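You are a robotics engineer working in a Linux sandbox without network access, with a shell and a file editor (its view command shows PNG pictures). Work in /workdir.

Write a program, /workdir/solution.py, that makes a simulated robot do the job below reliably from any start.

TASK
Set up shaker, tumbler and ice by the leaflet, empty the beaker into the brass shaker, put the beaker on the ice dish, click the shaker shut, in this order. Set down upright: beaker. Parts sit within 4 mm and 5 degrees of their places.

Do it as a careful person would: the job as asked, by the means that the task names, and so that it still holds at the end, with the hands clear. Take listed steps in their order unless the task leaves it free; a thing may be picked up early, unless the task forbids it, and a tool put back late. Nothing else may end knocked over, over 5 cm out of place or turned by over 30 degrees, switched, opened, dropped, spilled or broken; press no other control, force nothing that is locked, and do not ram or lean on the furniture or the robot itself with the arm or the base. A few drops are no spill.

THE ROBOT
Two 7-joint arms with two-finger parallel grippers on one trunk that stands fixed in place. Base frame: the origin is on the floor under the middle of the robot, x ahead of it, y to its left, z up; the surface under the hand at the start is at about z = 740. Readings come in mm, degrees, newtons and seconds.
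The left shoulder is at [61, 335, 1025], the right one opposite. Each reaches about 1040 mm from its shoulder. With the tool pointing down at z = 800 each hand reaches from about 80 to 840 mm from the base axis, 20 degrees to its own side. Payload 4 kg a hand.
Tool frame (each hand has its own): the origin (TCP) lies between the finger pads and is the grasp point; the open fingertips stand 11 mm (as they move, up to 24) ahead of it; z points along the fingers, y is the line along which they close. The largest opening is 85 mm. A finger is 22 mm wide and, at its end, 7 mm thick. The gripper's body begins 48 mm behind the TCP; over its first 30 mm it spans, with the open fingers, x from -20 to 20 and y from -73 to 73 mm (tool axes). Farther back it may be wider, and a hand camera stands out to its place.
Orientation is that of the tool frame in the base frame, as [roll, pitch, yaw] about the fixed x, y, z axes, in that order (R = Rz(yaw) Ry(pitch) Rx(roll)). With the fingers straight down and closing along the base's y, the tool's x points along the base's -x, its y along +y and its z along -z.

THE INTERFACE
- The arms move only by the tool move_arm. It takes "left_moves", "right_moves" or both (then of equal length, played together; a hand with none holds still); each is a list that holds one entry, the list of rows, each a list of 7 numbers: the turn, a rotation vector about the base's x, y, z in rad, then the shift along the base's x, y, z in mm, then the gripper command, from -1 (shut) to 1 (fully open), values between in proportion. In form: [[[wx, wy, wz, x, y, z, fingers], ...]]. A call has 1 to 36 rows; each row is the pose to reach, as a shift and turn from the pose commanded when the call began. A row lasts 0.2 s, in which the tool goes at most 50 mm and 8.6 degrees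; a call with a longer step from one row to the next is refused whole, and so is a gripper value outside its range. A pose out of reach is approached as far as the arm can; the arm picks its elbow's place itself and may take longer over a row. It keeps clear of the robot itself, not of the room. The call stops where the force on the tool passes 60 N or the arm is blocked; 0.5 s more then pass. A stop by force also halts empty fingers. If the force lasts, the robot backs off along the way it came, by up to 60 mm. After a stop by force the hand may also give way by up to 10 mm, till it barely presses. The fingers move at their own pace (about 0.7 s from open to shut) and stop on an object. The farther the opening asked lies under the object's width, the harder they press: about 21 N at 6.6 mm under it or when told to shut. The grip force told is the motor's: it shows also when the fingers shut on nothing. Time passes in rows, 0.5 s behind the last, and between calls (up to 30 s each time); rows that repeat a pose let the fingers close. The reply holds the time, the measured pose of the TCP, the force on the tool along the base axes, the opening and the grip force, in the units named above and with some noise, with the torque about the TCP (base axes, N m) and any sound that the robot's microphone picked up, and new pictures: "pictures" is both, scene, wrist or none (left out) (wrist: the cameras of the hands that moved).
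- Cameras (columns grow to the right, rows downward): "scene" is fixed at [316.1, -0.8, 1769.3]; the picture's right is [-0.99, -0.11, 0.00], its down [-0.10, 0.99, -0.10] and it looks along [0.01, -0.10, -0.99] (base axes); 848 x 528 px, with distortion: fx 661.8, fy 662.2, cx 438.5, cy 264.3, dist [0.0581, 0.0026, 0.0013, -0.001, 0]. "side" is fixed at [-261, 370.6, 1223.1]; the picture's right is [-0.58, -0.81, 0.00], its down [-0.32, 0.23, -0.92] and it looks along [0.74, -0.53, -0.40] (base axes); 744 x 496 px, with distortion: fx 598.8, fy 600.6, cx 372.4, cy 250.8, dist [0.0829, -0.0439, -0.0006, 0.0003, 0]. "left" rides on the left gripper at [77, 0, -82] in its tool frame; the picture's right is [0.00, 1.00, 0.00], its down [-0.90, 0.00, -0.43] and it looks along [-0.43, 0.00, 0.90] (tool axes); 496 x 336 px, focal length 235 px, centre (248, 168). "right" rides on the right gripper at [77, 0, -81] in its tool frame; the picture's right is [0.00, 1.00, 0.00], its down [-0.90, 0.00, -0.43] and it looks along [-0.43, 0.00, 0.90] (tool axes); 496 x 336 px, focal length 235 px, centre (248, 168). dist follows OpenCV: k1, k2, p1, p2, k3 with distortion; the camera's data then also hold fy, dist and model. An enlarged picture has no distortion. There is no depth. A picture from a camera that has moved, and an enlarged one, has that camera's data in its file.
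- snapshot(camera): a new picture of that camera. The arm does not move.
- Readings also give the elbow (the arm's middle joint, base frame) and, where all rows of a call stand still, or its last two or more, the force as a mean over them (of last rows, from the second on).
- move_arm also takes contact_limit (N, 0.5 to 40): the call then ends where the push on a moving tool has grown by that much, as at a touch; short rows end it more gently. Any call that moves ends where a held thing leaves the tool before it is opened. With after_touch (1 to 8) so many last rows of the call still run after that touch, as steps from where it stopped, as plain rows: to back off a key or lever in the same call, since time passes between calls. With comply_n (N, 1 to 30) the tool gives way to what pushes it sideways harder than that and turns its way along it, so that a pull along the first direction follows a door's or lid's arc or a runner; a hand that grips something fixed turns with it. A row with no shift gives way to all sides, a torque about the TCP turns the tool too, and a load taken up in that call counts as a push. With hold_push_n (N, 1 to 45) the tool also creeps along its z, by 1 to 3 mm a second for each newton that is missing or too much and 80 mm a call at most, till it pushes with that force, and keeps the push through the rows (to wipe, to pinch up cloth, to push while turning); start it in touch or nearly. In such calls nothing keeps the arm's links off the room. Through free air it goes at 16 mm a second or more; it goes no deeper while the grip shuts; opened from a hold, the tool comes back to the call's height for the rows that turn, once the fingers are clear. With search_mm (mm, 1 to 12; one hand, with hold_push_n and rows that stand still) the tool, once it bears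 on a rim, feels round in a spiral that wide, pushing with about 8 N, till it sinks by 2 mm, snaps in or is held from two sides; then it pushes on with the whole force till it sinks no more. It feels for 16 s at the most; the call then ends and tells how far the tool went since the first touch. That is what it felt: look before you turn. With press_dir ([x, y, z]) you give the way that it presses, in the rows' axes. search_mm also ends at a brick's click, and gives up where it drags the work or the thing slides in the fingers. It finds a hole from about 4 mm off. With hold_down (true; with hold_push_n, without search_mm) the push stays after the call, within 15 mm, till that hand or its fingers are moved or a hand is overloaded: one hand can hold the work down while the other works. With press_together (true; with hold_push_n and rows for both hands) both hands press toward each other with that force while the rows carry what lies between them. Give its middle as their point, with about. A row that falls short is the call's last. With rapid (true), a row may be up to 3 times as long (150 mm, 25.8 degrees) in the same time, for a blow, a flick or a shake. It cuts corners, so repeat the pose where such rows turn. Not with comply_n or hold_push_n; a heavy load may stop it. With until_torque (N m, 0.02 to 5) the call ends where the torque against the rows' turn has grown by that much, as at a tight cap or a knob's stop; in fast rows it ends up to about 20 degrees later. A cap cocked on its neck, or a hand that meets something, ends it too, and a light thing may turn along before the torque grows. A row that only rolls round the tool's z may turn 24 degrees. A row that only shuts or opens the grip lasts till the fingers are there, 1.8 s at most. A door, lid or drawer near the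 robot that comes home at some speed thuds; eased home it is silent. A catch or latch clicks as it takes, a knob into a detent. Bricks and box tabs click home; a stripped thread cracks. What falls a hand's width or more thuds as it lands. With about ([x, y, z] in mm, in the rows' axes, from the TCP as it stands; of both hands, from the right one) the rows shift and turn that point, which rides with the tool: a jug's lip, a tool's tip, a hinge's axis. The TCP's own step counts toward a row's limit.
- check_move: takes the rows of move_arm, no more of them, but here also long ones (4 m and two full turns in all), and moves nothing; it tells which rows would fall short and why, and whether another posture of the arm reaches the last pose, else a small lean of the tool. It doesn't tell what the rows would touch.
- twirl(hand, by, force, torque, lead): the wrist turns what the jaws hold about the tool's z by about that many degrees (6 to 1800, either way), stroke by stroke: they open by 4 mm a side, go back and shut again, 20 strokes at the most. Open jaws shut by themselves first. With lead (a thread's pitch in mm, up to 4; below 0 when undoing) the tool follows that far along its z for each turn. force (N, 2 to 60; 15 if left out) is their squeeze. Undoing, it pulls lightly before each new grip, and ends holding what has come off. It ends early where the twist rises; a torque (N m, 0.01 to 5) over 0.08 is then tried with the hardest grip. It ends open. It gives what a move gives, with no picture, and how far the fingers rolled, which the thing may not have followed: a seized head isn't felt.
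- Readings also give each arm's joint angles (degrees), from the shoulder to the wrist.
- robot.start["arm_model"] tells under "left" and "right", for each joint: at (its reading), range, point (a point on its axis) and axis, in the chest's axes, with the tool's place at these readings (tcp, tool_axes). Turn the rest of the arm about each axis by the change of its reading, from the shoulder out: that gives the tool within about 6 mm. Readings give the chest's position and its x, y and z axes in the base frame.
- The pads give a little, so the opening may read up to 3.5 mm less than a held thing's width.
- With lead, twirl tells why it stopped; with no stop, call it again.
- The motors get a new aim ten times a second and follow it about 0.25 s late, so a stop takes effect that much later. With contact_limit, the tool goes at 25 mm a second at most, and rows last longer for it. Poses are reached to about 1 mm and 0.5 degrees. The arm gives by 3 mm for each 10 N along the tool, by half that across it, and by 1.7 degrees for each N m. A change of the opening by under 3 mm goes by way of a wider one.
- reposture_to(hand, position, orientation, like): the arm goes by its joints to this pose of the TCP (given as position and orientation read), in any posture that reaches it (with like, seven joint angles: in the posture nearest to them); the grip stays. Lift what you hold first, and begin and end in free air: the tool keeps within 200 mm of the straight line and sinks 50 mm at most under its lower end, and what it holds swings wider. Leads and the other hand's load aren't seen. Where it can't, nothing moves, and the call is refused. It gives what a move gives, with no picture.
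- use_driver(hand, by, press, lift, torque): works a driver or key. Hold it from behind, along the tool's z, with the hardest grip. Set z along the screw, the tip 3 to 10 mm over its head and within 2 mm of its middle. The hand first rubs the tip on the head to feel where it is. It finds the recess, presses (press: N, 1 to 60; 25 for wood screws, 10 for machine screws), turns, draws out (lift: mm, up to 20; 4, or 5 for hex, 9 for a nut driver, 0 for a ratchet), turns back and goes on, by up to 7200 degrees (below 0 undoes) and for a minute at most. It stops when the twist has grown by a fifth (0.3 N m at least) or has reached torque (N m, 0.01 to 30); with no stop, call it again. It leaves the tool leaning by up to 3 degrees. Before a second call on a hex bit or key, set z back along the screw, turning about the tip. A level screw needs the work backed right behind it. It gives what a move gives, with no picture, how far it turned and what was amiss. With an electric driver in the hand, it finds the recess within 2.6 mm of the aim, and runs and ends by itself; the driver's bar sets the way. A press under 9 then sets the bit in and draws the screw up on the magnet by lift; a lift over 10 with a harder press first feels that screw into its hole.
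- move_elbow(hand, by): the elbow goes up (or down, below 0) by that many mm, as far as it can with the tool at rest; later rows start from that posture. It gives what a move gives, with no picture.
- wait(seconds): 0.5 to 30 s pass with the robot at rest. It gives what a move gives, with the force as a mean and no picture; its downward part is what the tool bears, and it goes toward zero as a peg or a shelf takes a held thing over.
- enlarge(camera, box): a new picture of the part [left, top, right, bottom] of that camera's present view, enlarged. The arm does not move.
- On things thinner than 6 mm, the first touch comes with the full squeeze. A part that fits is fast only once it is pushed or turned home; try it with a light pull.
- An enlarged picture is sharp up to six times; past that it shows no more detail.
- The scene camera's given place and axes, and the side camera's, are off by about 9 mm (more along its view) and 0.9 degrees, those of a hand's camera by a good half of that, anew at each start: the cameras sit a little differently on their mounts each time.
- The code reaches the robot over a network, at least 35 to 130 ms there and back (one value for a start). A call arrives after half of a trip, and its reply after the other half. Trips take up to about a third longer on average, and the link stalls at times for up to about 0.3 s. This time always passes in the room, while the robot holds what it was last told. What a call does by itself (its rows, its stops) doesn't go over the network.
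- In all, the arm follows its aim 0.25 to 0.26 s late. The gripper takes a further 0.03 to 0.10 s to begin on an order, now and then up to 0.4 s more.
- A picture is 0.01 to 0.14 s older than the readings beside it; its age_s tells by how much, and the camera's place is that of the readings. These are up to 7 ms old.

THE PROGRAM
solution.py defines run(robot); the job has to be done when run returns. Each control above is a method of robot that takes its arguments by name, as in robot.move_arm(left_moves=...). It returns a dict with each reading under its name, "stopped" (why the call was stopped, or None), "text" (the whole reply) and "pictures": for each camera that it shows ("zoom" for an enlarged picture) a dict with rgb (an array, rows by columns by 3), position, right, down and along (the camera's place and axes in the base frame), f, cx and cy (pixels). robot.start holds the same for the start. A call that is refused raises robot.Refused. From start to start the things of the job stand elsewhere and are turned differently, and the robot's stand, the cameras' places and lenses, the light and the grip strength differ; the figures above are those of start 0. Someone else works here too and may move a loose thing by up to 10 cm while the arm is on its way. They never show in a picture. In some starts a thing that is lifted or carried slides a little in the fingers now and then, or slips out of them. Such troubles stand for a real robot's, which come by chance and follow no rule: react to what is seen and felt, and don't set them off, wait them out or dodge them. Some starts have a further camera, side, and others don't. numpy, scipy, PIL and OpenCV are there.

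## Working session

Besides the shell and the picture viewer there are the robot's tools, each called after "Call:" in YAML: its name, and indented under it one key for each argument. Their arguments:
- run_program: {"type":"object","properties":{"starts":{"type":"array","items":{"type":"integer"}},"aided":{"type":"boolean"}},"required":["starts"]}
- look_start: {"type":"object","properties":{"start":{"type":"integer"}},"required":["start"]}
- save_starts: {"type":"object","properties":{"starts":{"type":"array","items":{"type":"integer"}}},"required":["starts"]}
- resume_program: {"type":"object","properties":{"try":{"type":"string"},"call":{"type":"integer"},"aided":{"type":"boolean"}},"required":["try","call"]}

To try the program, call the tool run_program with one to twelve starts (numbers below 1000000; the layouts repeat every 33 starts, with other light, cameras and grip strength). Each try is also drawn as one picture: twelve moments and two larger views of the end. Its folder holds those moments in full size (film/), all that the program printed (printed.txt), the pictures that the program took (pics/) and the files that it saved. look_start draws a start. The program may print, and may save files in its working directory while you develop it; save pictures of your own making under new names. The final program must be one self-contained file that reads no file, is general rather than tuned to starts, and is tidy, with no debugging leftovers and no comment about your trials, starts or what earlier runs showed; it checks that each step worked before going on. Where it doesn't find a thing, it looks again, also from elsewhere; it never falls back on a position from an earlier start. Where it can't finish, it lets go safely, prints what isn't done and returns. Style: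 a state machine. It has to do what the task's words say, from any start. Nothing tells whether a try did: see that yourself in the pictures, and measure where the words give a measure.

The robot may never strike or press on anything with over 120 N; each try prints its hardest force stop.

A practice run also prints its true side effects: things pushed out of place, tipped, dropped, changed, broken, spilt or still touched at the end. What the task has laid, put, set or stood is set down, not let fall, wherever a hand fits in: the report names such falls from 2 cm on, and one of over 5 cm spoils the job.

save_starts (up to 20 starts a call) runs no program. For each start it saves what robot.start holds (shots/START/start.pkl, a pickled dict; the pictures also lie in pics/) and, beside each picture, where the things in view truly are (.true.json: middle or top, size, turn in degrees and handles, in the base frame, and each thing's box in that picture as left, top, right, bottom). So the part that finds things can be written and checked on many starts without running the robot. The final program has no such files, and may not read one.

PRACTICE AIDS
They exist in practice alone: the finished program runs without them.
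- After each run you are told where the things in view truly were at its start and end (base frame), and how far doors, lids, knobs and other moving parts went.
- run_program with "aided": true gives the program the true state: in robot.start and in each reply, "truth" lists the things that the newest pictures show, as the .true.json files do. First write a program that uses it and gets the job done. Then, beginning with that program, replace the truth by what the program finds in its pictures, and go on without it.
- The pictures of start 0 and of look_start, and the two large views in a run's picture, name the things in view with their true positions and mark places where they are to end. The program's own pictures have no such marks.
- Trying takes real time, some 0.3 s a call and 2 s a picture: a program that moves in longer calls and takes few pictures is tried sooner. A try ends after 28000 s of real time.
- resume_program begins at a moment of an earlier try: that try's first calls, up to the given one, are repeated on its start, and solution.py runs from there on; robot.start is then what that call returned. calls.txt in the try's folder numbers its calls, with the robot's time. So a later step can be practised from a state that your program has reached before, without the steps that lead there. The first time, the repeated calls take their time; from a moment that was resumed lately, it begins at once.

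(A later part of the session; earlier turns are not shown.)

```bash
cd /workdir && cat src/20_view.py src/30_shapes.py
```

```text
# ---------------------------------------------------------------- pictures

class View:
    """A picture free of distortion, with its camera's data."""

    def __init__(self, picture, mount=None, hidden=None):
        self.rgb = picture["rgb"]
        self.f, self.centre = float(picture["f"]), np.array([picture["cx"], picture["cy"]], float) - 0.5
        axes = np.column_stack([picture[name] for name in ("right", "down", "along")])
        self.told = Pose(picture["position"], Rotation.from_matrix(axes).as_matrix())
        self.mount = mount or Pose()
        self.hidden = hidden
        self._slopes = None

    @property
    def camera(self):
        return self.told @ self.mount

    def project(self, points):
        """Pixels and depths of the points."""
        q = self.camera.local(points)
        depth = np.maximum(q[..., 2], 1e-3)
        return self.centre + self.f * q[..., :2] / depth[..., None], depth

    def shows(self, pixels, border=3, masked=True):
        height, width = self.rgb.shape[:2]
        inside = (pixels > border).all(-1) & (pixels < (width - 1 - border, height - 1 - border)).all(-1)
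        if masked and self.hidden is not None:
            at = np.where(inside[..., None], pixels, 0).astype(int)
            inside &= ~self.hidden[at[..., 1], at[..., 0]]
        return inside

    def colours(self, points):
        """Which of the points the picture shows, and the colours there."""
        pixels = self.project(points)[0]
        shown = self.shows(pixels)
        at = np.round(pixels[shown]).astype(int)
        return shown, self.rgb[at[:, 1], at[:, 0]].astype(float)

    @property
    def slopes(self):
        """How colour changes at each pixel: the sums of dx dx, dx dy and dy dy."""
        if self._slopes is None:
            self._slopes = colour_slopes(self.rgb, 0.8)
        return self._slopes

    def plan(self, grid, z, image=None):
        """The picture as a map of the level plane at height z, and where that map is valid."""
        camera = self.camera
        K = np.array([[self.f, 0, self.centre[0]], [0, self.f, self.centre[1]], [0, 0, 1]])
        onto = np.column_stack([[grid.step, 0, 0], [0, grid.step, 0], np.append(grid.low, z) - camera.p])
        H = K @ camera.R.T @ onto
        free = np.ones(self.rgb.shape[:2], np.uint8) if self.hidden is None else (~self.hidden).astype(np.uint8)
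        warped = cv2.warpPerspective(self.rgb if image is None else image, H, grid.size,
                                     flags=cv2.INTER_LINEAR | cv2.WARP_INVERSE_MAP, borderMode=cv2.BORDER_REPLICATE)
        valid = cv2.warpPerspective(free, H, grid.size, flags=cv2.INTER_NEAREST | cv2.WARP_INVERSE_MAP)
        ahead = H[2, 0] * np.arange(grid.size[0]) + H[2, 1] * np.arange(grid.size[1])[:, None] + H[2, 2] > 0
        return warped, (valid > 0) & ahead


class Grid:
    """A level raster; its columns run along x and its rows along y."""

    def __init__(self, low, high, step):
        self.low, self.step = np.array(low[:2], float), step
        self.size = tuple(int(n) + 1 for n in (np.array(high[:2]) - self.low) / step)

    def place(self, row, column, z):
        return np.array([*(self.low + self.step * np.array([column, row])), z])

    def points(self, z):
        rows, columns = np.mgrid[:self.size[1], :self.size[0]] * self.step
        return np.dstack([columns + self.low[0], rows + self.low[1], np.full(rows.shape, z)])


def colour_slopes(rgb, blur):
    image = cv2.GaussianBlur(np.log(rgb.astype(np.float32) + 25), (0, 0), blur)
    dx, dy = (cv2.Scharr(image, -1, *order, scale=1 / 32) for order in ((1, 0), (0, 1)))
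    ones = np.ones((1, 3), np.float32)
    return cv2.merge([cv2.transform(a * b, ones) for a, b in ((dx, dx), (dx, dy), (dy, dy))])


def edge_strength(slopes, nx, ny):
    """How much more the colour changes across the direction (nx, ny) than along it."""
    xx, xy, yy = slopes[..., 0], slopes[..., 1], slopes[..., 2]
    across = np.maximum(nx * nx * xx + 2 * nx * ny * xy + ny * ny * yy, 0)
    return np.sqrt(across) - np.sqrt(np.maximum(xx + yy - across, 0))


def warmth(rgb):
    """Near 0 for grey things and larger for wood and brass."""
    rgb = np.asarray(rgb, np.float32)
    return (rgb[..., 0] - rgb[..., 2]) / (rgb[..., 0] + rgb[..., 2] + 20)


def brassiness(rgb):
    """From 0 for wood and grey things to 1 for brass."""
    rgb = np.asarray(rgb, np.float32)
    yellow = (rgb[..., 1] - rgb[..., 2]) / (rgb[..., 1] + rgb[..., 2] + 12)
    return np.clip((yellow - 0.31) / 0.15, 0, 1)


def redness(rgb):
    """Larger for the drink than for anything else."""
    rgb = np.asarray(rgb, np.float32)
    return (rgb[..., 0] + rgb[..., 2] - 2 * rgb[..., 1]) / (rgb.sum(-1) + 40)


def peaks(score, count, apart):
    """The highest cells of a map, each some cells apart from the others."""
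    score, found = score.copy(), []
    for _ in range(count):
        row, column = np.unravel_index(np.argmax(score), score.shape)
        found.append((float(score[row, column]), row, column))
        score[max(0, row - apart):row + apart + 1, max(0, column - apart):column + apart + 1] = -np.inf
    return found


# ---------------------------------------------------------------- fitting outlines to edges

class Edges:
    """The picture edges that lie near a shape's outline, as distances in mm across it."""

    KEPT = 5

    def __init__(self, shape, pose, views, reach, others=()):
        parts = [self.search(shape, pose, view, k, reach, others) for k, view in enumerate(views)]
        parts = [part for part in parts if part]
        self.count = sum(len(part[0]) for part in parts)
        if parts:
            self.points, self.normals, self.offsets, self.strengths, self.grain, self.view = (
                np.concatenate(a) for a in zip(*parts))

    def search(self, shape, pose, view, number, reach, others):
        camera = view.camera
        pixel, depth = view.project(pose(shape.middle))
        if not view.shows(pixel, -view.f * (shape.radius + shape.height) / depth, masked=False):
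            return None
        points, tangents = shape.outline(pose.local(camera.p))
        points, tangents = pose(points), tangents @ pose.R.T
        pixels, depth = view.project(points)
        keep = view.shows(pixels) & (depth > 30)
        for other in others:
            keep[keep] = ~other.hides(points[keep], camera.p)
        if keep.sum() < 4:
            return None
        points, tangents, pixels, depth = (a[keep] for a in (points, tangents, pixels, depth))
        normals = unit(np.cross(points - camera.p, tangents))
        flat = (normals @ camera.R)[:, :2]
        grain = depth / view.f * np.linalg.norm(flat, axis=1)
        flat = unit(flat).astype(np.float32)
        span = int(np.clip(reach / np.median(grain), 3, 150)) + 1
        path = pixels[:, None] + np.arange(-span, span + 1)[:, None] * flat[:, None]
        slopes = cv2.remap(view.slopes, path.astype(np.float32), None, cv2.INTER_LINEAR)
        strength = np.maximum(edge_strength(slopes, flat[:, :1], flat[:, 1:]), 0) * view.shows(path, 1)
        before, here, after = strength[:, :-2], strength[:, 1:-1], strength[:, 2:]
        tops = np.where((here > before) & (here >= after), here, 0)
        where = np.arange(1 - span, span) + 0.5 * (before - after) / np.minimum(before - 2 * here + after, -1e-9)
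        best = np.argsort(-tops / (1 + (where / span) ** 2), axis=1)[:, :self.KEPT]
        tops, where = np.take_along_axis(tops, best, 1), np.take_along_axis(where, best, 1)
        offsets = np.where(tops > 0, where, 1e3) * grain[:, None]
        strengths = tops ** 2 / (tops ** 2 + shape.contrast ** 2)
        return points, normals, offsets, strengths, grain, np.full(len(points), number)

    def levers(self, about):
        """How far a shift and a turn about that point carry each point across the outline."""
        return np.hstack([self.normals, np.cross(self.points - about, self.normals)])

    def match(self, moved, slack):
        width = np.hypot(slack, 0.7 * self.grain)
        return self.strengths * np.exp(-0.5 * ((self.offsets - moved[..., None]) / width[:, None]) ** 2), width

    def settle(self, levers, starts, stiffness, slacks, rest=0.0):
        """From each start, the small move that lays the outline best onto edges; gives the best one."""
        moves = np.array(starts, float)
        for slack in slacks:
            for _ in range(3):
                fit, width = self.match(moves @ levers.T, slack)
                total = fit.sum(2)
                goal = (fit * self.offsets).sum(2) / (total + 1e-9)
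                weighted = (total / (total + 0.15) / width ** 2)[:, :, None] * levers
                moves = np.linalg.solve(levers.T @ weighted + np.diag(stiffness),
                                        ((goal[:, None] @ weighted)[:, 0] + stiffness * rest)[..., None])[..., 0]
        merit = self.match(moves @ levers.T, slacks[-1])[0].max(2).sum(1)
        return moves[np.argmax(merit - 0.1 * (moves - rest) ** 2 @ stiffness)]

    def score(self, doubt=0.0):
        """From 0 to 1, how well edges lie on the points; doubt counts as so many points with no edge."""
        if not self.count:
            return 0.0
        return float(self.match(np.zeros(self.count), 0.4)[0].max(1).sum() / (self.count + doubt))


def fit_pose(shape, pose, views, reach, others=(), freedom=None):
    """Fits a pose that is off by up to reach; gives it with the share of its outline that is seen.

    freedom holds how far the pose is expected to shift along, and turn about, the base's axes.
    """
    freedom = np.array(freedom if freedom is not None else [30, 30, 30, 30, 30, 30], float)
    freedom[3:] = np.radians(freedom[3:])
    spread = np.minimum(freedom, 0.5 * reach / np.array([1, 1, 1] + [1.5 * shape.radius] * 3))
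    starts = np.vstack([np.zeros(6), np.random.default_rng(0).normal(size=(11, 6)) * spread])
    done = np.zeros(6)
    for width, slacks in ((1.5 * reach, (reach / 3, reach / 6)), (reach / 2 + 1, (reach / 6, 0.7)), (2, (0.5, 0.3))):
        edges = Edges(shape, pose, views, width, others)
        if edges.count < 12:
            return pose, 0.0
        middle = pose(shape.middle)
        move = edges.settle(edges.levers(middle), starts, 1 / freedom ** 2, slacks, -done)
        pose = pose.turned(Rotation.from_rotvec(move[3:]).as_matrix(), middle).shifted(move[:3])
        done, starts = done + move, np.zeros((1, 6))
    return pose, Edges(shape, pose, views, 2, others).score(0.4 * min(shape.radius, 45) * len(views) ** 0.5)


def fit_mount(shape, pose, views):
    """Corrects the mount that the views share, by a thing that stands level; gives its pose and fit."""
    mount = views[0].mount
    stiffness = 1 / np.array([20, 20, 1e-3, 1e-5, 1e-5, 0.2, 6, 6, 6, 0.012, 0.012, 0.012]) ** 2
    spread = np.array([8, 8, 0, 0, 0, 0.04, 4, 4, 4, 0.008, 0.008, 0.008])
    starts = np.vstack([np.zeros(12), np.random.default_rng(0).normal(size=(24, 12)) * spread])
    for reach, slacks in ((24, (5, 3, 2)), (5, (2, 1, 0.6)), (2, (0.5, 0.3)), (1.5, (0.3, 0.15))):
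        edges = Edges(shape, pose, views, reach)
        if edges.count < 60:
            return pose, 0.0
        by_camera = np.zeros((edges.count, 6))
        for k, view in enumerate(views):
            levers = -edges.levers(view.camera.p)[edges.view == k]
            by_camera[edges.view == k] = np.hstack([levers[:, :3] @ view.camera.R, levers[:, 3:] @ view.camera.R])
        rest = np.concatenate([np.zeros(6), -mount.p, -rotvec(mount.R)])
        move = edges.settle(np.hstack([edges.levers(pose.p), by_camera]), starts, stiffness, slacks, rest)
        starts = np.zeros((1, 12))
        pose = pose.turned(Rotation.from_rotvec(move[3:6]).as_matrix(), pose.p).shifted(move[:3])
        moved = mount @ Pose(move[6:9], Rotation.from_rotvec(move[9:]).as_matrix())
        mount.p, mount.R = moved.p, moved.R
    return pose, Edges(shape, pose, views, 2).score()


# ---------------------------------------------------------------- shapes
# A shape's origin is the middle of its foot. Its outline, as seen from an eye in its own frame,
# is a set of points with their tangents; its distance is below zero inside it.

def circle(radius, z, count=None, x=0.0):
    count = count or int(max(16, radius * 1.5))
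    a = (np.arange(count) + 0.5) * 2 * np.pi / count
    return (np.column_stack([x + radius * np.cos(a), radius * np.sin(a), np.full(count, z)]),
            np.column_stack([-np.sin(a), np.cos(a), np.zeros(count)]))


def stroke(start, end, spacing=4.0):
    start, end = np.array(start, float), np.array(end, float)
    count = int(np.linalg.norm(end - start) / spacing) + 2
    return np.linspace(start, end, count), np.tile(unit(end - start), (count, 1))


def joined(lines):
    return np.vstack([line[0] for line in lines]), np.vstack([line[1] for line in lines])


def only(line, keep):
    return line[0][keep], line[1][keep]


def oblong(half_x, half_y, corner, z):
    """A level rounded oblong, run anticlockwise."""
    x, y = half_x - corner, half_y - corner
    points, tangents = circle(corner, z, 12)
    corners = (points + np.sign(points) * [x, y, 0], tangents)
    return joined([corners, stroke([half_x, -y, z], [half_x, y, z]), stroke([x, half_y, z], [-x, half_y, z]),
                   stroke([-half_x, y, z], [-half_x, -y, z]), stroke([-x, -half_y, z], [x, -half_y, z])])


def facing(line, eye):
    """How far the eye stands on the outer side of each point of a level, anticlockwise line."""
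    return ((eye - line[0]) * np.cross(line[1], UP)).sum(1)


class Block:
    """A shape that fills a box."""

    contrast = 0.04
    clear = False

    def __init__(self, length, width, height):
        self.half = np.array([length, width, height]) / 2
        self.height, self.middle = height, UP * height / 2
        self.radius = float(np.hypot(length, width) / 2)

    def distance(self, points):
        out = np.abs(points - self.middle) - self.half
        return np.linalg.norm(np.maximum(out, 0), axis=-1) + np.minimum(out.max(-1), 0)

    def top(self, points):
        """The height of its upper face at the points' x and y."""
        return np.where((np.abs(points[..., :2]) < self.half[:2]).all(-1), self.height, -1e3)

    def skin(self):
        """Points on its surface, the lowest first."""
        return self.middle + self.half * [(x, y, z) for z in (-1, 0, 1) for x in (-1, 0, 1) for y in (-1, 0, 1)]


class Stand(Block):
    """The slate stand; its wells are given by their place along it and their radius."""

    WELLS = {"shaker": (48.0, 36.0), "tumbler": (-54.0, 31.8)}
    FLOOR = 7.8

    def outline(self, eye):
        rim = oblong(100, 50, 13, 18.5)
        lines = [only(rim, facing(rim, eye) < 0)]
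        for x, radius in self.WELLS.values():
            lip, floor = circle(radius + 0.7, 18.3, x=x), circle(radius, self.FLOOR - 0.3, x=x)
            lines += [only(lip, facing(lip, eye) > 0.08 * eye[2]), only(floor, facing(floor, eye) < -0.05 * eye[2])]
        return joined(lines)


class Dish(Block):
    FLOOR = 4.0

    def outline(self, eye):
        return oblong(94.5, 38.5, 14, 8)

    def top(self, points):
        return np.where((np.abs(points[..., :2]) < self.half[:2] - 4).all(-1), self.FLOOR, super().top(points))


class Cube(Block):
    contrast = 0.02
    clear = True

    def outline(self, eye):
        seen, lines = eye - self.middle, []
        for along, a, b in ((0, 1, 2), (1, 2, 0), (2, 0, 1)):
            for sa, sb in ((1, 1), (1, -1), (-1, 1), (-1, -1)):
                if sa * seen[a] > 18.5 or sb * seen[b] > 18.5:
                    mid = self.middle + 17.7 * (sa * np.eye(3)[a] + sb * np.eye(3)[b])
                    lines.append(stroke(mid - 14 * np.eye(3)[along], mid + 14 * np.eye(3)[along], 3))
        return joined(lines) if lines else (np.zeros((0, 3)), np.zeros((0, 3)))


class Leaflet:
    """The card on its easel; its origin is the middle of its lower edge, and it leans back along x."""

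    contrast, clear, radius, height = 0.04, False, 290.0, 265.0
    SLOPE = np.array([153.0, 0.0, 265.0])
    middle = SLOPE / 4

    def outline(self, eye):
        side = np.array([0, 210.0, 0])
        return joined([stroke(-side, side, 6)] + [stroke(s * side, s * side + self.SLOPE / 2, 6) for s in (1, -1)])

    def distance(self, points):
        x, y, z = np.moveaxis(points, -1, 0)
        out = np.stack([points @ unit([-self.SLOPE[2], 0, self.SLOPE[0]]), np.abs(y) - 210, z - 265, x - 200], -1)
        return np.linalg.norm(np.maximum(out, 0), axis=-1) + np.minimum(out.max(-1), 0)


class Round:
    """A body of revolution, by its profile of (radius, height) and the rings that show as edges.

    With a bead, its one ring is the middle of a round rim of that radius.
    """

    def __init__(self, profile, rings, bead=0.0, clear=False):
        self.profile, self.rings, self.bead, self.clear = np.array(profile, float), rings, bead, clear
        self.contrast = 0.03 if clear else 0.04
        self.radius, self.height = self.profile.max(0)
        self.middle = UP * self.height / 2
        steps = np.diff(self.profile, axis=0)
        self.normals = np.vstack([[0, -1], unit(np.column_stack([steps[:, 1], -steps[:, 0]])), [0, 1]])

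    def radius_at(self, z):
        return np.interp(z, self.profile[:, 1], self.profile[:, 0])

    def skin(self):
        """Points on its surface, the lowest first."""
        heights = np.union1d(self.profile[:, 1], np.arange(0, self.height, 12))
        return np.vstack([circle(self.radius_at(z), z, 16)[0] for z in heights])

    def near_side(self, eye):
        """Points on that part of its outer wall which the eye sees."""
        points = []
        for a, b, normal in zip(self.profile, self.profile[1:], self.normals[1:]):
            for radius, z in np.linspace(a, b, int(np.linalg.norm(b - a) / 6) + 2)[1:-1]:
                ring = circle(radius, z, 16)
                square = facing(ring, eye) * normal[0] + (eye[2] - z) * normal[1]
                points.append(ring[0][square > 0.15 * np.linalg.norm(eye)])
        return np.vstack(points)

    def outline(self, eye):
        lines = [] if self.bead else [circle(*ring) for ring in self.rings]
        for k, corner in enumerate(self.profile[:-1]):
            if tuple(corner) not in self.rings:
                ring = circle(*corner)
                out, up = facing(ring, eye), eye[2] - corner[1]
                below, above = (out * n[0] + up * n[1] for n in self.normals[k:k + 2])
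                lines.append(only(ring, below * above < 0))
        for a, b, normal in zip(self.profile, self.profile[1:], self.normals[1:]):
            if normal[0] > 0.3 and b[1] - a[1] > 4:
                cosine = (a[0] - normal[1] / normal[0] * (eye[2] - a[1])) / max(np.hypot(*eye[:2]), 1e-6)
                for side in (1, -1) if abs(cosine) < 0.95 else ():
                    out = level(azimuth_of(eye) + side * np.degrees(np.arccos(cosine)))
                    line = stroke(a[0] * out + a[1] * UP, b[0] * out + b[1] * UP)
                    lines.append(only(line, slice(1, -1)))
        points, tangents = joined(lines)
        ray = points[:, None] + np.geomspace(1.5, 110, 16)[:, None] * unit(eye - points)[:, None]
        z = ray[..., 2]
        inside = (np.hypot(ray[..., 0], ray[..., 1]) < self.radius_at(z) - 0.5) & (z > 0.2) & (z < self.height - 0.2)
        lines = [only((points, tangents), ~inside.any(1))]
        if self.bead:
            points, tangents = circle(*self.rings[0])
            across = self.bead * unit(np.cross(points - eye, tangents))
            under = (eye[2] < self.height) & (facing((points, tangents), eye) < 0)
            lines += [only((points + side * across, tangents), ~under) for side in (1, -1)]
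        return joined(lines)

    def distance(self, points):
        r, z = np.hypot(points[..., 0], points[..., 1]), points[..., 2]
        corners = np.vstack([[0, 0], self.profile, [0, self.height]])
        here, least = np.stack([r, z], -1), np.inf
        for a, b in zip(corners, corners[1:]):
            part = np.clip((here - a) @ (b - a) / ((b - a) @ (b - a)), 0, 1)
            least = np.minimum(least, np.linalg.norm(here - a - part[..., None] * (b - a), axis=-1))
        return np.where((r < self.radius_at(z)) & (z > 0) & (z < self.height), -least, least)


SHAPES = {
    "unseen": Block(1100, 800, 140),
    "board": Block(660, 210, 10),
    "stand": Stand(200, 100, 20),
    "dish": Dish(190, 78, 9),
    "cube": Cube(37, 37, 37),
    "leaflet": Leaflet(),
    "shaker": Round([(33.4, 0), (35.0, 3), (41.5, 117.3)], [(40.5, 116.4)], bead=0.55),
    "tumbler": Round([(29.5, 0), (32.8, 71.5)], [(31.8, 70.4)], bead=1.1, clear=True),
    "beaker": Round([(26.3, 0), (28.8, 111.3)], [(27.8, 110)], bead=1.05, clear=True),
    "strainer": Round([(36, 0), (37.5, 7), (41.1, 7.5), (41.1, 8.4), (5, 8.8), (5, 14), (8, 14.5), (7.6, 26.4), (6.5, 27)],
                      [(41.1, 8.4), (35.4, 8.7), (7.6, 26.4)]),
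    "lid": Round([(43.4, 0), (43.4, 10.4), (39.8, 20), (32, 31), (19.8, 41), (19.8, 58)], [(19.15, 57.8)], bead=0.6),
    "cap": Round([(22.3, 0), (22.3, 19.9), (19.9, 23.6), (1, 23.7)], [(22.3, 19.9), (19.9, 23.6)]),
}


class Thing:
    """Something on the table, where it was last seen."""

    def __init__(self, kind, pose, score=1.0):
        self.kind, self.shape, self.pose, self.score = kind, SHAPES[kind], pose, score
        self.size = float(np.hypot(self.shape.radius, self.shape.height / 2))

    @property
    def centre(self):
        return self.pose(self.shape.middle)

    def distance(self, points):
        return self.shape.distance(self.pose.local(points))

    def top(self, points):
        """The height of its upper face over or under the points."""
        local = self.pose.local(points)
        return self.pose(np.column_stack([local[:, :2], self.shape.top(local)]))[:, 2]

    def hides(self, points, eye):
        """Which of the points it keeps the eye from seeing."""
        rays = unit(eye - points)
        nearest = ((self.centre - points) * rays).sum(1)
        hidden = np.linalg.norm(points + np.maximum(nearest, 0)[:, None] * rays - self.centre, axis=1) < self.size
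        if hidden.any():
            along = np.maximum(nearest[hidden, None] + np.linspace(-self.size, self.size, 11), 3)
            probes = points[hidden, None] + along[..., None] * rays[hidden, None]
            hidden[hidden] = (self.distance(probes) < -0.5).any(1)
        return hidden


# ---------------------------------------------------------------- the hand's shape, in the tool frame

CAMERA_PLACE = np.array([77.0, 0.0, -82.0])


def fingertip(opening):
    """How far the fingertips stand ahead of the TCP."""
    return float(np.sqrt(57 ** 2 - (opening / 2 - 6.2) ** 2) - 33)


def finger_parts(opening):
    """Pad, backing, joint and links of a finger on the +y side: a half width in x and corners (y, z)."""
    y, z = opening / 2, fingertip(opening)
    knuckle = np.array([np.interp(opening, [0, 37, 85], [58, 68, 73]), np.interp(opening, [0, 37, 85], [-68, -76, -90])])
    return [(11, [(y, z), (y + 7, z), (y + 7, z - 40), (y, z - 40)]),
            (11, [(y + 7, z - 6), (y + 13.5, z - 7), (y + 13.5, z - 39), (y + 7, z - 39)]),
            (13.5, [(y + 13.5, z - 39), (y + 30, z - 46), (y + 31, z - 55), (y + 13.5, z - 56)]),
            (13.5, [(y + 31, z - 50), tuple(knuckle), tuple(knuckle - [13, 4]), (y + 18, z - 56)]),
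            (19.5, [(y + 1, z - 43), (y + 13, z - 41), (19, -85), (7, -85)]),
            (20, [(0, -55), (24, -55), (38, -85), (0, -85)])]


def finger_mask(view, tool, opening, margin):
    """The pixels of a hand's view that its own fingers cover."""
    mask = np.zeros(view.rgb.shape[:2], np.uint8)
    for half, corners in finger_parts(opening):
        for side in (1, -1):
            points = np.array([[x, side * (y + dy), z + dz] for y, z in corners for x in (-half - margin, half + margin)
                               for dy in (-margin, margin) for dz in (-margin, margin)])
            pixels, depth = view.project(tool(points))
            pixels = np.clip(pixels[depth > 5], -2e4, 2e4).astype(np.int32)
            cv2.fillConvexPoly(mask, cv2.convexHull(pixels), 1)
    return mask > 0


def hand_body(opening):
    """Balls that fill the hand and the wrist, as centres and radii."""
    balls = []
    for half, corners in finger_parts(opening):
        for a, b in zip(corners, corners[1:] + corners[:1]):
            for y, z in np.linspace(a, b, int(np.hypot(a[0] - b[0], a[1] - b[1]) / 9) + 1, endpoint=False):
                balls += [(x, side * y, z, 0) for x in (-half, 0, half) for side in (1, -1)]
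    balls += [(0, 0, -112, 40), (0, 0, -145, 45), (0, 0, -185, 47), (0, 0, -230, 47), (0, 0, -275, 50), (0, 0, -315, 55)]
    balls += [(82 + x, y, -93 + x / 2, 18) for x in (-12, 12) for y in (-12, 12)] + [(55, 0, -125, 18)]
    balls += [(60, y, -185, 28) for y in (-25, 0, 25)] + [(-45, 0, -150, 28)]
    balls = np.array(balls, float)
    return balls[:, :3], balls[:, 3]
```

```bash
cd /workdir && cat src/40_find.py src/50_plan.py
```

```text
# ---------------------------------------------------------------- finding things

GROUND = ("board", "stand", "dish")
LEVEL = [20, 20, 0.01, 0.01, 0.01, 15]


def blended(views, grid, z, feature):
    """A colour feature on the plane at height z, averaged over the views that show each place."""
    total, count = np.zeros(grid.size[::-1], np.float32), np.zeros(grid.size[::-1], np.float32)
    for view in views:
        image, valid = view.plan(grid, z)
        total += feature(image) * valid
        count += valid
    return np.where(count > 0, total / np.maximum(count, 1), total.sum() / max(count.sum(), 1)).astype(np.float32)


def match_pattern(field, grid, z, pattern, size, yaws, count):
    """The places and yaws where the field is most like pattern(x, y), which is 1, -1 or, to ignore, 0."""
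    half = int(size / grid.step)
    offsets = np.dstack(np.meshgrid(*[np.arange(-half, half + 1) * grid.step] * 2))
    scores = []
    for yaw in yaws:
        kernel = pattern(offsets @ level(yaw)[:2], offsets @ level(yaw + 90)[:2]).astype(np.float32)
        kernel = np.where(kernel > 0, 1 / (kernel > 0).sum(), kernel / (kernel < 0).sum()).astype(np.float32)
        scores.append(cv2.filter2D(field, -1, kernel))
    best = np.argmax(scores, 0)
    return [(score, Pose(grid.place(row, column, z), turn(UP, yaws[best[row, column]])))
            for score, row, column in peaks(np.max(scores, 0), count, int(30 / grid.step))]


def patch(x, y, half_x, half_y, border):
    return 2.0 * ((abs(x) < half_x) & (abs(y) < half_y)) - ((abs(x) < half_x + border) & (abs(y) < half_y + border))


def dish_pattern(x, y):
    return patch(x, y, 95, 39, 14)


def stand_pattern(x, y):
    wells = sum(np.hypot(x - at, y) < radius for at, radius in Stand.WELLS.values())
    return np.where(wells, -1, patch(x, y, 100, 50, 8))


def leaflet_pattern(x, y):
    return patch(x - 20, y, 20, 212, 30) * (x < 40)


def greyness(rgb):
    return -np.clip(warmth(rgb), 0.05, 0.35)


def paleness(rgb):
    return greyness(rgb) + np.clip(np.asarray(rgb, np.float32)[..., 2] / 700, 0, 0.2)


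def guess_stand(views):
    """How well the views show something like the stand, and its rough pose."""
    grid = Grid([100, -600], [950, 600], 4.0)
    field = blended(views, grid, TABLE + 30, lambda rgb: greyness(rgb) - rgb[..., 0] / np.float32(900))
    return match_pattern(field, grid, TABLE + 10, stand_pattern, 125, np.arange(0, 360, 10), 1)[0]


class Space:
    """How well some views agree, at each place and height, on a level edge of each direction, and on brass."""

    DIRECTIONS = BRASS = 8

    def __init__(self, views, low, high, step, contrast):
        self.grid, self.pad = Grid(low, high, step), int(105 / step)
        self.heights = np.arange(low[2], high[2] + 2 * step, 2 * step)
        columns, rows = self.grid.size
        self.space = np.zeros((len(self.heights), self.BRASS + 1, rows + 2 * self.pad, columns + 2 * self.pad), np.float32)
        total = self.space[:, :, self.pad:-self.pad, self.pad:-self.pad]
        count = np.zeros((len(self.heights), 1, rows, columns), np.float32)
        wide, middle = Grid(np.array(low[:2]) - 40, np.array(high[:2]) + 40, step / 2), self.heights.mean()
        for view in views:
            maps, eye = self.maps(*view.plan(wide, middle), contrast), view.camera.p
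            for k, z in enumerate(self.heights):
                scale = (eye[2] - middle) / (eye[2] - z)
                shift = (eye[:2] + scale * (self.grid.low - eye[:2]) - wide.low) / wide.step
                M = np.column_stack([2 * scale * np.eye(2), shift])
                for layer, source in zip([*total[k], count[k, 0]], maps):
                    layer += cv2.warpAffine(source, M, self.grid.size, flags=cv2.INTER_LINEAR | cv2.WARP_INVERSE_MAP)
        total /= count + 0.6

    def maps(self, image, valid, contrast):
        slopes, maps = colour_slopes(image, 0.8), []
        valid = cv2.erode(valid.astype(np.uint8), np.ones((7, 7))).astype(np.float32)
        for a in np.arange(self.DIRECTIONS) * np.pi / self.DIRECTIONS:
            strength = np.maximum(edge_strength(slopes, np.float32(np.cos(a)), np.float32(np.sin(a))), 0)
            strength = cv2.dilate(strength / (strength + contrast), np.ones((3, 3)))
            maps.append(cv2.blur(strength, (3, 3)) - 0.7 * cv2.blur(strength, (21, 21)))
        return [a * valid for a in maps + [cv2.blur(brassiness(image), (5, 5))]] + [valid]

    def match(self, poses, count, line=None, inside=(), outside=()):
        """The best places for an edge line, or for brass with none around it, tried in each of the poses."""
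        columns, rows = self.grid.size
        scores = np.zeros((len(poses), rows, columns), np.float32)
        for score, pose in zip(scores, poses):
            if line:
                points, tangents = pose(line[0]), line[1] @ pose.R.T
                across = np.arctan2(-tangents[:, 0], tangents[:, 1]) / np.pi * self.DIRECTIONS
                channels = np.round(across).astype(int) % self.DIRECTIONS
            else:
                points = pose(np.vstack([inside, outside]))
                channels = np.full(len(points), self.BRASS)
            layers = np.abs(points[:, 2:] - self.heights).argmin(1)
            cells = self.pad + np.round(points[:, :2] / self.grid.step).astype(int)
            for k, (layer, channel, (x, y)) in enumerate(zip(layers, channels, cells)):
                add = np.add if line or k < len(inside) else np.subtract
                add(score, self.space[layer, channel, y:y + rows, x:x + columns], out=score)
        best = scores.argmax(0)
        return [poses[best[row, column]].shifted(self.grid.place(row, column, 0))
                for _, row, column in peaks(scores.max(0), count, int(14 / self.grid.step))]


def ground(points, others):
    """The height of the table, board, stand or dish under each point."""
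    points = np.atleast_2d(points)
    return np.max([np.full(len(points), TABLE)] + [other.top(points) for other in others if other.kind in GROUND], 0)


def grounded(thing, others):
    """The thing's pose, raised or lowered till it rests on what is under it."""
    skin = thing.shape.skin()
    points = thing.pose(skin - 3 * unit(skin * [1, 1, 0]))
    return thing.pose.shifted(UP * (ground(points, others) - points[:, 2]).max())


def stays_level(shape, pose, others, margin):
    """Whether a thing of this shape, set down level at this pose, has its middle that far within what bears it."""
    foot = shape.skin() * [1, 1, 0]
    return (ground(pose(circle(margin, 0)[0]), others) > ground(pose(foot), others).max() - 1).all()


def tilted(tilt, azimuth):
    return turn(level(azimuth + 90), tilt)


def looks_right(thing, views):
    """From 0 to 1, how well the colours at the thing's pose suit its kind."""
    if thing.kind in ("cube", "stand", "beaker"):
        return 1.0
    if thing.kind in ("dish", "leaflet"):
        probes = oblong(84, 29, 8, 5)[0] if thing.kind == "dish" else stroke([5, -200, 10], [5, 200, 10])[0]
        grey, count = np.zeros((2, len(probes)))
        for view in views:
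            shown, colours = view.colours(thing.pose(probes))
            grey[shown] += warmth(colours) < 0.25
            count += shown
        return float(np.interp(np.mean((grey + 0.05) / (count + 0.1)), [0.3, 0.9], [0, 1]))
    sides = [thing.pose(thing.shape.near_side(thing.pose.local(view.camera.p))) for view in views]
    colours = np.vstack([view.colours(side)[1] for view, side in zip(views, sides)])
    if len(colours) < 8:
        return 0.7
    brass = float(np.interp(brassiness(colours).mean(), [0.15, 0.45], [0, 1]))
    if thing.kind in ("strainer", "tumbler"):
        return (1 - 0.7 * brass) * float(np.interp(np.median(redness(colours)), [0.1, 0.2], [1, 0]))
    return brass


def holds_drink(view, beaker):
    colours = view.colours(beaker.pose(np.vstack([circle(radius, 10, 12)[0] for radius in (6, 12, 18)])))[1]
    return len(colours) > 0 and np.median(redness(colours)) > 0.1


def clashes(thing, others):
    """Whether the thing would take up the room of another one."""
    for other in others:
        if other.kind == "board" or other.kind in GROUND and thing.kind not in ("dish", "leaflet"):
            continue
        a, b = sorted((thing, other), key=lambda one: one.shape.radius)
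        if b.distance(a.centre) < (-5 if b.kind == "leaflet" else 0.75 * min(a.shape.radius, a.shape.height / 2)):
            return True
    return False


def opaque(things):
    return [thing for thing in things if not thing.shape.clear and thing.kind not in GROUND]


def fit_resting(kind, guess, views, reach, others):
    """Fits a thing that rests on something; where it stands about level, it is taken to stand level."""
    shape, hiding = SHAPES[kind], opaque(others)
    freedom = {"leaflet": LEVEL, "dish": [20, 20, 6, 5, 5, 10], "cube": [10, 10, 3, 12, 12, 15]}.get(kind)
    pose, score = fit_pose(shape, guess, views, reach, hiding, freedom)
    if reach > 10:
        pose, score = fit_pose(shape, pose, views, 6, hiding, freedom)
    thing = Thing(kind, pose, score)
    if kind != "leaflet":
        if pose.tilt < 6:
            flat = pose.turned(swing(pose.axis, UP), thing.centre)
            flat, flat_score = fit_pose(shape, flat.at_height(ground(flat.p, others)[0]), views, 3, hiding, LEVEL)
            if flat_score > (0.7 if stays_level(shape, flat, others, 3) else 1.0) * score:
                thing = Thing(kind, flat, max(score, flat_score))
        thing.score *= np.interp(thing.pose.gap(grounded(thing, others))[0], [7, 14], [1, 0.3])
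    thing.score *= looks_right(thing, views)
    return thing


class Search:
    """Looks for things in some views of one part of the table."""

    TILTS = {"shaker": (11,), "tumbler": (9, 16), "beaker": (), "strainer": (7, 13), "lid": (9,), "cap": (16,)}

    def __init__(self, views, middle, half):
        self.views, self.low, self.high = views, middle[:2] - half, middle[:2] + half
        self.spaces = {}

    def space(self, fine):
        if fine not in self.spaces:
            bottom, top, step, contrast = (33, 57, 1.4, 0.02) if fine else (8, 132, 2.4, 0.05)
            self.spaces[fine] = Space(self.views, [*self.low, TABLE + bottom], [*self.high, TABLE + top], step, contrast)
        return self.spaces[fine]

    def pale(self, z, pattern, size, yaws, count):
        grid = Grid(self.low, self.high, 4.0)
        field = blended(self.views, grid, TABLE + z, paleness)
        return [pose for _, pose in match_pattern(field, grid, TABLE + z, pattern, size, yaws, count)]

    def guesses(self, kind, others):
        """Rough poses, each with how far it may be off."""
        shape = SHAPES[kind]
        if kind == "dish":
            found = self.pale(14, dish_pattern, 125, np.arange(0, 180, 6), 4)
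            return [(pose.at_height(TABLE + z), 7) for pose in found for z in (0, 10)]
        if kind == "leaflet":
            return [(pose, 16) for pose in self.pale(0, leaflet_pattern, 255, np.arange(-36, 37, 3), 4)]
        if kind == "cube":
            top = joined([stroke(*np.array([[17.7, -14, 36.2], [17.7, 14, 36.2]]) @ turn(UP, a), 3.5) for a in range(0, 360, 90)])
            poses = [Pose(UP * (TABLE + z), turn(UP, yaw)) for z in (0, 10, 14, 18) for yaw in np.arange(0, 90, 7.5)]
            return [(grounded(Thing(kind, pose), others), 4) for pose in self.space(True).match(poses, 10, top)]
        poses = [Pose(UP * TABLE), Pose(UP * (TABLE + 10))]
        poses += [Pose(UP * (TABLE + 6), tilted(tilt, a)) for tilt in self.TILTS[kind] for a in range(0, 360, 45)]
        rings = joined([circle(*ring, 28) for ring in shape.rings + ([(44, 8)] if kind == "lid" else [])])
        found = [(pose, 5) for pose in self.space(False).match(poses, 6, rings)]
        return found + ([(pose, 14) for pose in self.fallen_shakers()] if kind == "shaker" else [])

    def fallen_shakers(self):
        shape, found = SHAPES["shaker"], []
        inside = [(0, y, z) for y in (-28, -14, 14, 28) for z in range(8, 118, 17)]
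        outside = [(0, y, z) for y in (-52, 52) for z in range(8, 118, 17)]
        outside += [(0, y, z) for y in (-25, 0, 25) for z in (-30, -16, 140)]
        for tilt, height in ((87, 37), (55, 59)):
            turns = [tilted(tilt, a) for a in range(0, 360, 12)]
            poses = [Pose(UP * (TABLE + height) - R @ shape.middle, R) for R in turns]
            for pose in self.space(False).match(poses, 2, inside=inside, outside=outside):
                found += [pose, pose.turned(turn(UP, 180), pose(shape.middle))]
        return found

    def find(self, kind, others):
        """The things of this kind that may be there, the likeliest first."""
        guesses = [guess for guess in self.guesses(kind, others) if not clashes(Thing(kind, guess[0]), others)]
        fitted = [fit_resting(kind, guess, self.views, reach, others) for guess, reach in guesses]
        found = []
        for thing in sorted(fitted, key=lambda thing: -thing.score):
            if not clashes(thing, others + found):
                found.append(thing)
        return found


# ---------------------------------------------------------------- planning

class Hold:
    """How a kind of thing is held: the opening on approach, the width held, and the grips.

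    A grip is the hand's lean from above towards the side, the TCP's height over the thing's foot,
    how far the TCP stays short of the thing's axis, and what that grip costs.
    """

    def __init__(self, opening, width, yaws, grips):
        self.opening, self.width, self.yaws = opening, width, np.arange(0, 360, yaws)
        self.grips = [(Pose(UP * height, tool_axes(0, lean)) @ Pose(-short * UP), cost)
                      for lean, height, short, cost in grips]


HOLDS = {
    "shaker": Hold(85, 76, 15, [(70, 62, 4, 0), (80, 60, 0, 0.7), (60, 76, 7, 1)]),
    "tumbler": Hold(85, 65, 15, [(0, 47, 0, 0), (20, 50, 0, 1), (-12, 48, 0, 1), (40, 48, 0, 2.5)]),
    "cube": Hold(52, 37, 90, [(0, 47, 0, 0)]),
    "dish": Hold(85, 78, 180, [(0, 16.5, 0, 0), (25, 19, 0, 1), (-15, 18, 0, 1)]),
    "beaker": Hold(85, 56, 15, [(65, 62, 0, 0), (78, 64, 0, 0.7), (52, 68, 0, 1)]),
    "strainer": Hold(36, 16, 15, [(0, 35, 0, 0), (18, 22, 15, 1.5), (-15, 22, 15, 1.5)]),
    "lid": Hold(62, 40, 15, [(0, 62, 0, 0), (18, 50, 14, 1.5), (-15, 50, 14, 1.5)]),
    "cap": Hold(66, 46.5, 15, [(0, 27, 0, 0), (0, 32, 0, 1), (18, 16, 14, 1.5), (-15, 16, 14, 1.5)]),
}
STAND_OFF = 70.0


def about_z(yaw):
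    return Pose(R=turn(UP, yaw))


def backed_off(tool, distance=STAND_OFF):
    return tool @ Pose(-distance * UP)


class Body:
    """The hand at some opening, with the thing it holds, whose pose is in the tool frame."""

    FAR = 70.0

    def __init__(self, opening, held=None):
        self.centres, self.radii = hand_body(opening)
        if held:
            skin = held.pose(held.shape.skin())
            self.centres, self.radii = np.vstack([self.centres, skin]), np.append(self.radii, np.zeros(len(skin)))

    def gaps(self, poses, things):
        """For each pose the gap to the table and to each of the things."""
        points = np.array([pose(self.centres) for pose in poses])
        gaps = [(points[..., 2] - self.radii).min(1) - TABLE]
        for thing in things:
            near = np.linalg.norm(points - thing.centre, axis=-1) - self.radii < thing.size + self.FAR
            distance = np.full(near.shape, np.inf)
            distance[near] = thing.distance(points[near])
            gaps.append((distance - self.radii).min(1))
        return np.minimum(np.transpose(gaps), self.FAR)

    def crowding(self, poses, things):
        """For each pose a cost that grows as the hand gets nearer to things, and is endless where it touches."""
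        gaps = self.gaps(poses, things)
        return np.where(gaps.min(1) < 1, np.inf, (40 / (np.maximum(gaps, 0) + 2) ** 1.5).sum(1))


def strain(arm, poses, postures, margins):
    """A cost for postures near a joint's end, wound up, or reaching over to the other side."""
    wrists = np.array([backed_off(pose, 310).p for pose in poses])
    wound = (((postures - Kinematics.EASY) / [250, 150, 120, 150, 120, 150, 130]) ** 2).sum(1)
    across = np.maximum(0, -arm.sign * wrists[:, 1]) / 120
    return np.where(margins < 4, np.inf, (np.maximum(0, 28 - margins) / 10) ** 2 + wound + across)


def effort(arm, poses):
    return strain(arm, poses, *arm.kinematics.easy_postures(poses))


def heading_of(tool):
    return azimuth_of(tool.R[:, 1]) + 90


def crossing(start, end, count, long_way=False):
    """Poses on the line from start to end, turning about the vertical the short or the long way round."""
    spin = wrap(heading_of(end) - heading_of(start))
    spin -= np.copysign(360, spin) * long_way
    unspun = Pose(end.p, turn(UP, -spin) @ end.R)
    between = [(part, start.towards(unspun, part)) for part in np.linspace(0, 1, count)]
    return [Pose(pose.p, turn(UP, spin * part) @ pose.R) for part, pose in between]


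def raised(pose, height):
    return pose.at_height(max(height, pose.p[2]))


def route(body, start, end, things, long_way):
    """The lowest way from start to end that goes up, over and down and keeps well clear of the things."""
    count = int(max(start.gap(end)[0] / 20, 30 if long_way else start.gap(end)[1] / 10)) + 2
    for height in np.arange(min(start.p[2], end.p[2]), 1160, 20):
        ends = raised(start, height), raised(end, height)
        if body.gaps(crossing(*ends, count, long_way), things).min() > 22:
            return crossing(*ends, 9, long_way) + [end]
    return None


# The beaker's tips: up to just before the drink flows, and then one for each row. The flow starts briskly,
# as a trickle would run down the outer wall.
TIPS_BEFORE = (0, 12, 24)
TIPS_POURING = (26, 30, 36, 42, 48, 54, 60, 65, 69, 72, 75, 78, 81, 84, 87, 90, 94, 98, 102, 106, 110, 115)
TIPS = TIPS_BEFORE + TIPS_POURING[2::2] + TIPS_POURING[-1:]
LIP_INSET = 25.0


def pouring_way(shaker, held, yaw, direction, gap, tips=TIPS):
    """Tool poses that tip the held beaker in a direction, its lip over the shaker and its wall a gap off the rim."""
    ahead, beaker = level(direction), held.shape
    mouth = shaker.pose(UP * shaker.shape.height)
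    way = []
    for tip in tips:
        t = np.radians(max(tip, 1))
        over = np.clip((gap + LIP_INSET * np.cos(t)) / np.sin(t), gap, beaker.height + 25)
        lip = mouth + (LIP_INSET - shaker.shape.radius) * ahead + over * UP
        upright = Pose(lip - beaker.radius * ahead - beaker.height * UP, turn(UP, yaw))
        way.append(upright.turned(tilted(tip, direction), lip) @ held.pose.inverse())
    return way


class Scene:
    """The things on the table, by name, where they were last seen."""

    def __init__(self):
        self.things, self.beaker_full = {}, True

    def __getitem__(self, name):
        return self.things[name]

    def others(self, *names):
        return [thing for name, thing in self.things.items() if name not in names]

    def free_place(self, name, near, within, room):
        """The nearest level place on the board or the table that leaves that much room round the thing."""
        stand, shape, skin = self["stand"].pose, self[name].shape, self[name].shape.skin()
        loose = self.others(name, "board")
        shifts = [np.array([x, y, 0.0]) for x in range(-within, within + 1, 6) for y in range(-within, within + 1, 6)]
        for shift in sorted((a for a in shifts if np.linalg.norm(a) <= within), key=np.linalg.norm):
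            pose = Pose(near.p + shift, turn(UP, near.yaw))
            pose = pose.at_height(ground(pose.p, [self["board"]])[0])
            on_table = (np.abs(stand.local(pose.p)[:2]) < (420, 160)).all()
            steady = stays_level(shape, pose, self.others(name), 16)
            if on_table and steady and all(other.distance(pose(skin)).min() > room for other in loose):
                return pose
        return None
```

```bash
cd /workdir && cat src/60_hand.py
```

```text
# ---------------------------------------------------------------- a hand with its camera

class Hand:
    """Moves clear of the scene's things, looks at them, and plans how to take them and set them down."""

    def __init__(self, link, side, scene):
        self.arm, self.scene = Arm(link, side), scene
        self.mount = Pose()
        self.first_view = self.view(link.robot.start["pictures"][side], 7)
        self.camera = self.arm.pose.inverse() @ self.first_view.told
        self.held, self.parked, self.tangled = None, False, False

    # moving

    @property
    def body(self):
        return Body(HOLDS[self.held.kind].width if self.held else self.arm.opening, self.held)

    def move(self, *way, **options):
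        """Moves; gives whether a touch that was asked for ended the move. Any other stop is trouble."""
        stopped = self.arm.move(*way, **options)
        if self.held and self.arm.width < HOLDS[self.held.kind].width - 9:
            raise Trouble(f"the {self.held.kind} slipped out of the fingers")
        if stopped and not ("contact_limit" in options and "force" in stopped):
            self.tangled = True
            raise Trouble(stopped)
        return bool(stopped)

    def way_to(self, goal):
        """A clear way that the arm can follow and that leaves it in a good posture, or None."""
        kinematics, things = self.arm.kinematics, self.scene.others()
        easy = kinematics.easy_postures([goal])[0][0]
        for long_way in (False, True):
            way = route(self.body, self.arm.aim, goal, things, long_way)
            if way:
                postures, margins = kinematics.follow(self.arm.joints, [way])
                if margins[0] > 2 and np.abs(postures[0] - easy).max() < 75 and self.arm.reaches(way):
                    return way
        return None

    def aloft(self, pose):
        """A pose with the same orientation, high above the things and well within reach."""
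        pose = raised(pose, TABLE + 310)
        pose.p[0] = min(pose.p[0], self.scene["stand"].pose.p[0] + 20)
        out = (backed_off(pose, 310).p - self.arm.kinematics.shoulder) * [1, 1, 0]
        return pose.shifted(unit(out) * np.clip(np.linalg.norm(out), 290, 600) - out)

    def untangle(self, goal):
        """Goes by the joints, high above the things, into the posture that suits the goal."""
        here, there = self.aloft(self.arm.aim), self.aloft(goal)
        self.arm.move(raised(self.arm.aim, TABLE + 220), here)
        if self.arm.pose.p[2] < TABLE + 260:
            self.arm.move(raised(self.arm.aim, TABLE + 310))
        if not self.arm.reposture(there, self.arm.kinematics.easy_postures([there])[0][0]):
            raise Trouble("the arm finds no way there")
        self.tangled = False

    def travel(self, goal):
        """Goes to a pose over the things; a full beaker is kept upright and carried gently."""
        full = self.held is not None and self.held.kind == "beaker" and self.scene.beaker_full
        way = None if self.tangled and not full else self.way_to(goal)
        if way is None and not full:
            self.untangle(goal)
            way = route(self.body, self.arm.aim, goal, self.scene.others(), False)
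        if way is None:
            raise Trouble("there is no clear way")
        self.parked = False
        self.move(*way, **({"speed": 110, "spin": 25} if full else {}), gently=self.held is not None, rest=1)

    def park(self):
        if not self.parked:
            self.travel(Pose([160, 560 * self.arm.sign, TABLE + 340], tool_axes(45 * self.arm.sign)))
            self.parked = True

    # looking

    def view(self, picture, margin=2.5):
        view = View(picture, self.mount)
        view.hidden = finger_mask(view, self.arm.pose, self.arm.width, margin)
        return view

    def enlarged(self, left, top, width, height):
        box = [int(left), int(top), int(left + width), int(top + height)]
        return self.arm.link.call("enlarge", camera=self.arm.side, box=box)["pictures"]["zoom"]

    def wide_picture(self):
        """All that the camera sees, put together from four enlarged quarters."""
        height, width = np.array(self.first_view.rgb.shape[:2]) // 2
        tiles = [[self.enlarged(x, y, width, height) for x in (0, width)] for y in (0, height)]
        return dict(tiles[0][0], rgb=np.vstack([np.hstack([tile["rgb"] for tile in row]) for row in tiles]))

    def close_view(self, point, radius):
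        """An enlarged view of the ball round a point."""
        lens, full = self.first_view, np.array(self.first_view.rgb.shape[1::-1], float)
        seen = (self.arm.pose @ self.camera @ self.mount).local(point)
        depth = max(seen[2], 40)
        size = full * np.clip(2 * lens.f * radius / depth / full[1], 0.2, 1)
        corner = np.clip(lens.centre + lens.f * seen[:2] / depth - size / 2, 0, full - size)
        return self.view(self.enlarged(*corner, *size))

    def look_from(self, target, heading, lean, distance):
        """Brings the camera as near to that viewpoint as is comfortable."""
        choices = []
        for more_lean, farther, turned in product((0, -8, 8, 16, -16, 28), (0, -40, 40, 90), (0, -25, 25, -60, 60)):
            R = tool_axes(heading + turned, lean + more_lean)
            eye = target - (distance + farther) * R @ unit([-0.2, 0, 1])
            choices.append((abs(more_lean) / 8 + abs(farther) / 64 + abs(turned) / 24, Pose(eye - R @ self.camera.p, R)))
        costs, poses = zip(*choices)
        tight = self.body.gaps(poses, self.scene.others()).min(1) < 25
        costs = np.array(costs) + np.where(tight, np.inf, 0.5 * effort(self.arm, poses))
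        if not np.isfinite(costs.min()):
            raise Trouble("there is no place to look from")
        self.travel(poses[int(costs.argmin())])

    def look_round(self, target, viewpoints, radius=None):
        """Views of a place from (heading, lean, distance), with headings counted from the arm's own way out."""
        views = []
        for heading, lean, distance in viewpoints:
            self.look_from(target, self.arm.outward(target) + heading * self.arm.sign, lean, distance)
            views.append(self.close_view(target, radius) if radius else self.view(self.wide_picture(), 7))
        return views

    def calibrate(self, views, rough):
        """Sets the camera's mount right by views of the stand; gives the stand's pose."""
        fits = []
        for pose, yaw in product((guess_stand(views)[1], rough), (0, 180)):
            self.mount.p, self.mount.R = np.zeros(3), np.eye(3)
            fits.append((*fit_mount(SHAPES["stand"], pose @ about_z(yaw), views), self.mount.p, self.mount.R))
        pose, score, self.mount.p, self.mount.R = max(fits, key=lambda fit: fit[1])
        if score < 0.4:
            raise Trouble("the stand is not seen well")
        return pose

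    def recognise(self, thing, others):
        """The thing as seen from here, if it is still about where it was."""
        views = [self.close_view(thing.centre, min(thing.size, 100) + 14)]
        pose, score = fit_pose(thing.shape, thing.pose, views, 5, opaque(others), LEVEL)
        seen = Thing(thing.kind, pose, score)
        self.last = seen
        return seen if score * looks_right(seen, views) > 0.28 else None

    def look_at_held(self):
        """Measures how the thing sits in the fingers; gives the view, whose camera is in the tool frame."""
        held = self.held
        view = self.close_view(self.arm.pose(held.centre), held.size + 8)
        view.told = self.arm.pose.inverse() @ view.told
        fits = [fit_pose(held.shape, held.pose, [view], reach, freedom=[4, 0.3, 4, 0.5, 5, 0.5]) for reach in (3, 12)]
        pose, score = fits[int(fits[1][1] > fits[0][1] + 0.05)]
        if score > 0.25:
            self.held = Thing(held.kind, pose, score)
        return view

    # planning

    def rate(self, poses, hold, things, lift):
        """The cost of opening or closing the hand at each pose, and of coming and going there."""
        wide, shut = Body(hold.opening), Body(hold.width)
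        costs = wide.crowding(poses, things) + shut.crowding(poses, things)
        for distance in (0.4 * STAND_OFF, STAND_OFF):
            costs += wide.crowding([backed_off(pose, distance) for pose in poses], things) / 2
        for stage in (poses, [backed_off(pose) for pose in poses], [pose.shifted(lift * UP) for pose in poses]):
            free = np.flatnonzero(np.isfinite(costs))
            if len(free):
                costs[free] += effort(self.arm, [stage[k] for k in free]) / 3
        return costs

    def ways_to_take(self, name, target):
        """Grips for the thing, in its own frame, with what each costs, setting it down at the target included."""
        thing, ways = self.scene[name], []
        hold = HOLDS[thing.kind]
        for grip, cost in hold.grips:
            grips = [about_z(yaw) @ grip for yaw in hold.yaws]
            picks = [thing.pose @ grip for grip in grips]
            places = [target.tool(grip.inverse(), hold.width) for grip in grips]
            taking = self.rate(picks, hold, self.scene.others(name), 100)
            setting = self.rate(places, hold, self.scene.others(name, *target.entered), target.lift)
            for pick, grip, first in zip(picks, grips, taking):
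                turns = np.array([pick.gap(place)[1] for place in places]) / 120
                ways.append((cost + first + (setting + turns).min(), grip))
        return [way for way in ways if np.isfinite(way[0])]

    def yaw_to_set_down(self, target):
        """How the held thing is best turned about its axis when it is set down at the target."""
        hold = HOLDS[self.held.kind]
        places = [target.tool(self.held.pose @ about_z(yaw), hold.width) for yaw in hold.yaws]
        costs = self.rate(places, hold, self.scene.others(*target.entered), target.lift)
        costs += np.array([self.arm.aim.gap(place)[1] for place in places]) / 120
        if not np.isfinite(costs.min()):
            raise Trouble(f"there is no room to set the {self.held.kind} down")
        return hold.yaws[int(costs.argmin())]

    def way_to_pour(self):
        """The easiest way to pour the held beaker into the shaker, as the arguments of pouring_way."""
        held, shaker, kinematics = self.held, self.scene["shaker"], self.arm.kinematics
        own = heading_of(held.pose.inverse())
        choices = [(heading - own, heading + aside, gap)
                   for heading, aside, gap in product(range(0, 360, 20), (0, -45, 45, -90, 90), (14, 22, 30, 38))]
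        ways = [pouring_way(shaker, held, *choice) for choice in choices]
        costs = np.array([gap / 8 + self.arm.aim.gap(way[0])[1] / 90 for (_, _, gap), way in zip(choices, ways)])
        start = raised(self.arm.aim, ways[0][0].p[2])
        postures, margins = kinematics.follow(self.arm.joints, [crossing(start, way[0], 4) + way for way in ways])
        costs += strain(self.arm, [way[-1] for way in ways], postures, margins)
        bare = Body(HOLDS["beaker"].width)
        for k in np.flatnonzero(np.isfinite(costs)):
            gap = bare.gaps(ways[k], self.scene.others()).min()
            gap = min(gap, self.body.gaps(ways[k], self.scene.others("shaker")).min())
            costs[k] += 20 / gap if gap > 7 else np.inf
        for k in np.argsort(costs)[:12]:
            if np.isfinite(costs[k]) and self.arm.reaches(crossing(start, ways[k][0], 4) + ways[k]):
                return choices[k]
        raise Trouble("there is no way to pour from this grip")


class Target:
    """Where a thing is to be set down, and from how high above it is let down.

    A cube is let go where the fingertips get no deeper into the vessel, at the height deepest.
    """

    def __init__(self, pose, lift=35.0, deepest=-np.inf, entered=()):
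        self.pose, self.lift, self.deepest, self.entered = pose, lift, deepest, entered

    def tool(self, held, width):
        """The tool's pose at letting go of a thing that has the pose held in the tool frame."""
        return raised(self.pose @ held.inverse(), self.deepest + fingertip(width))
```

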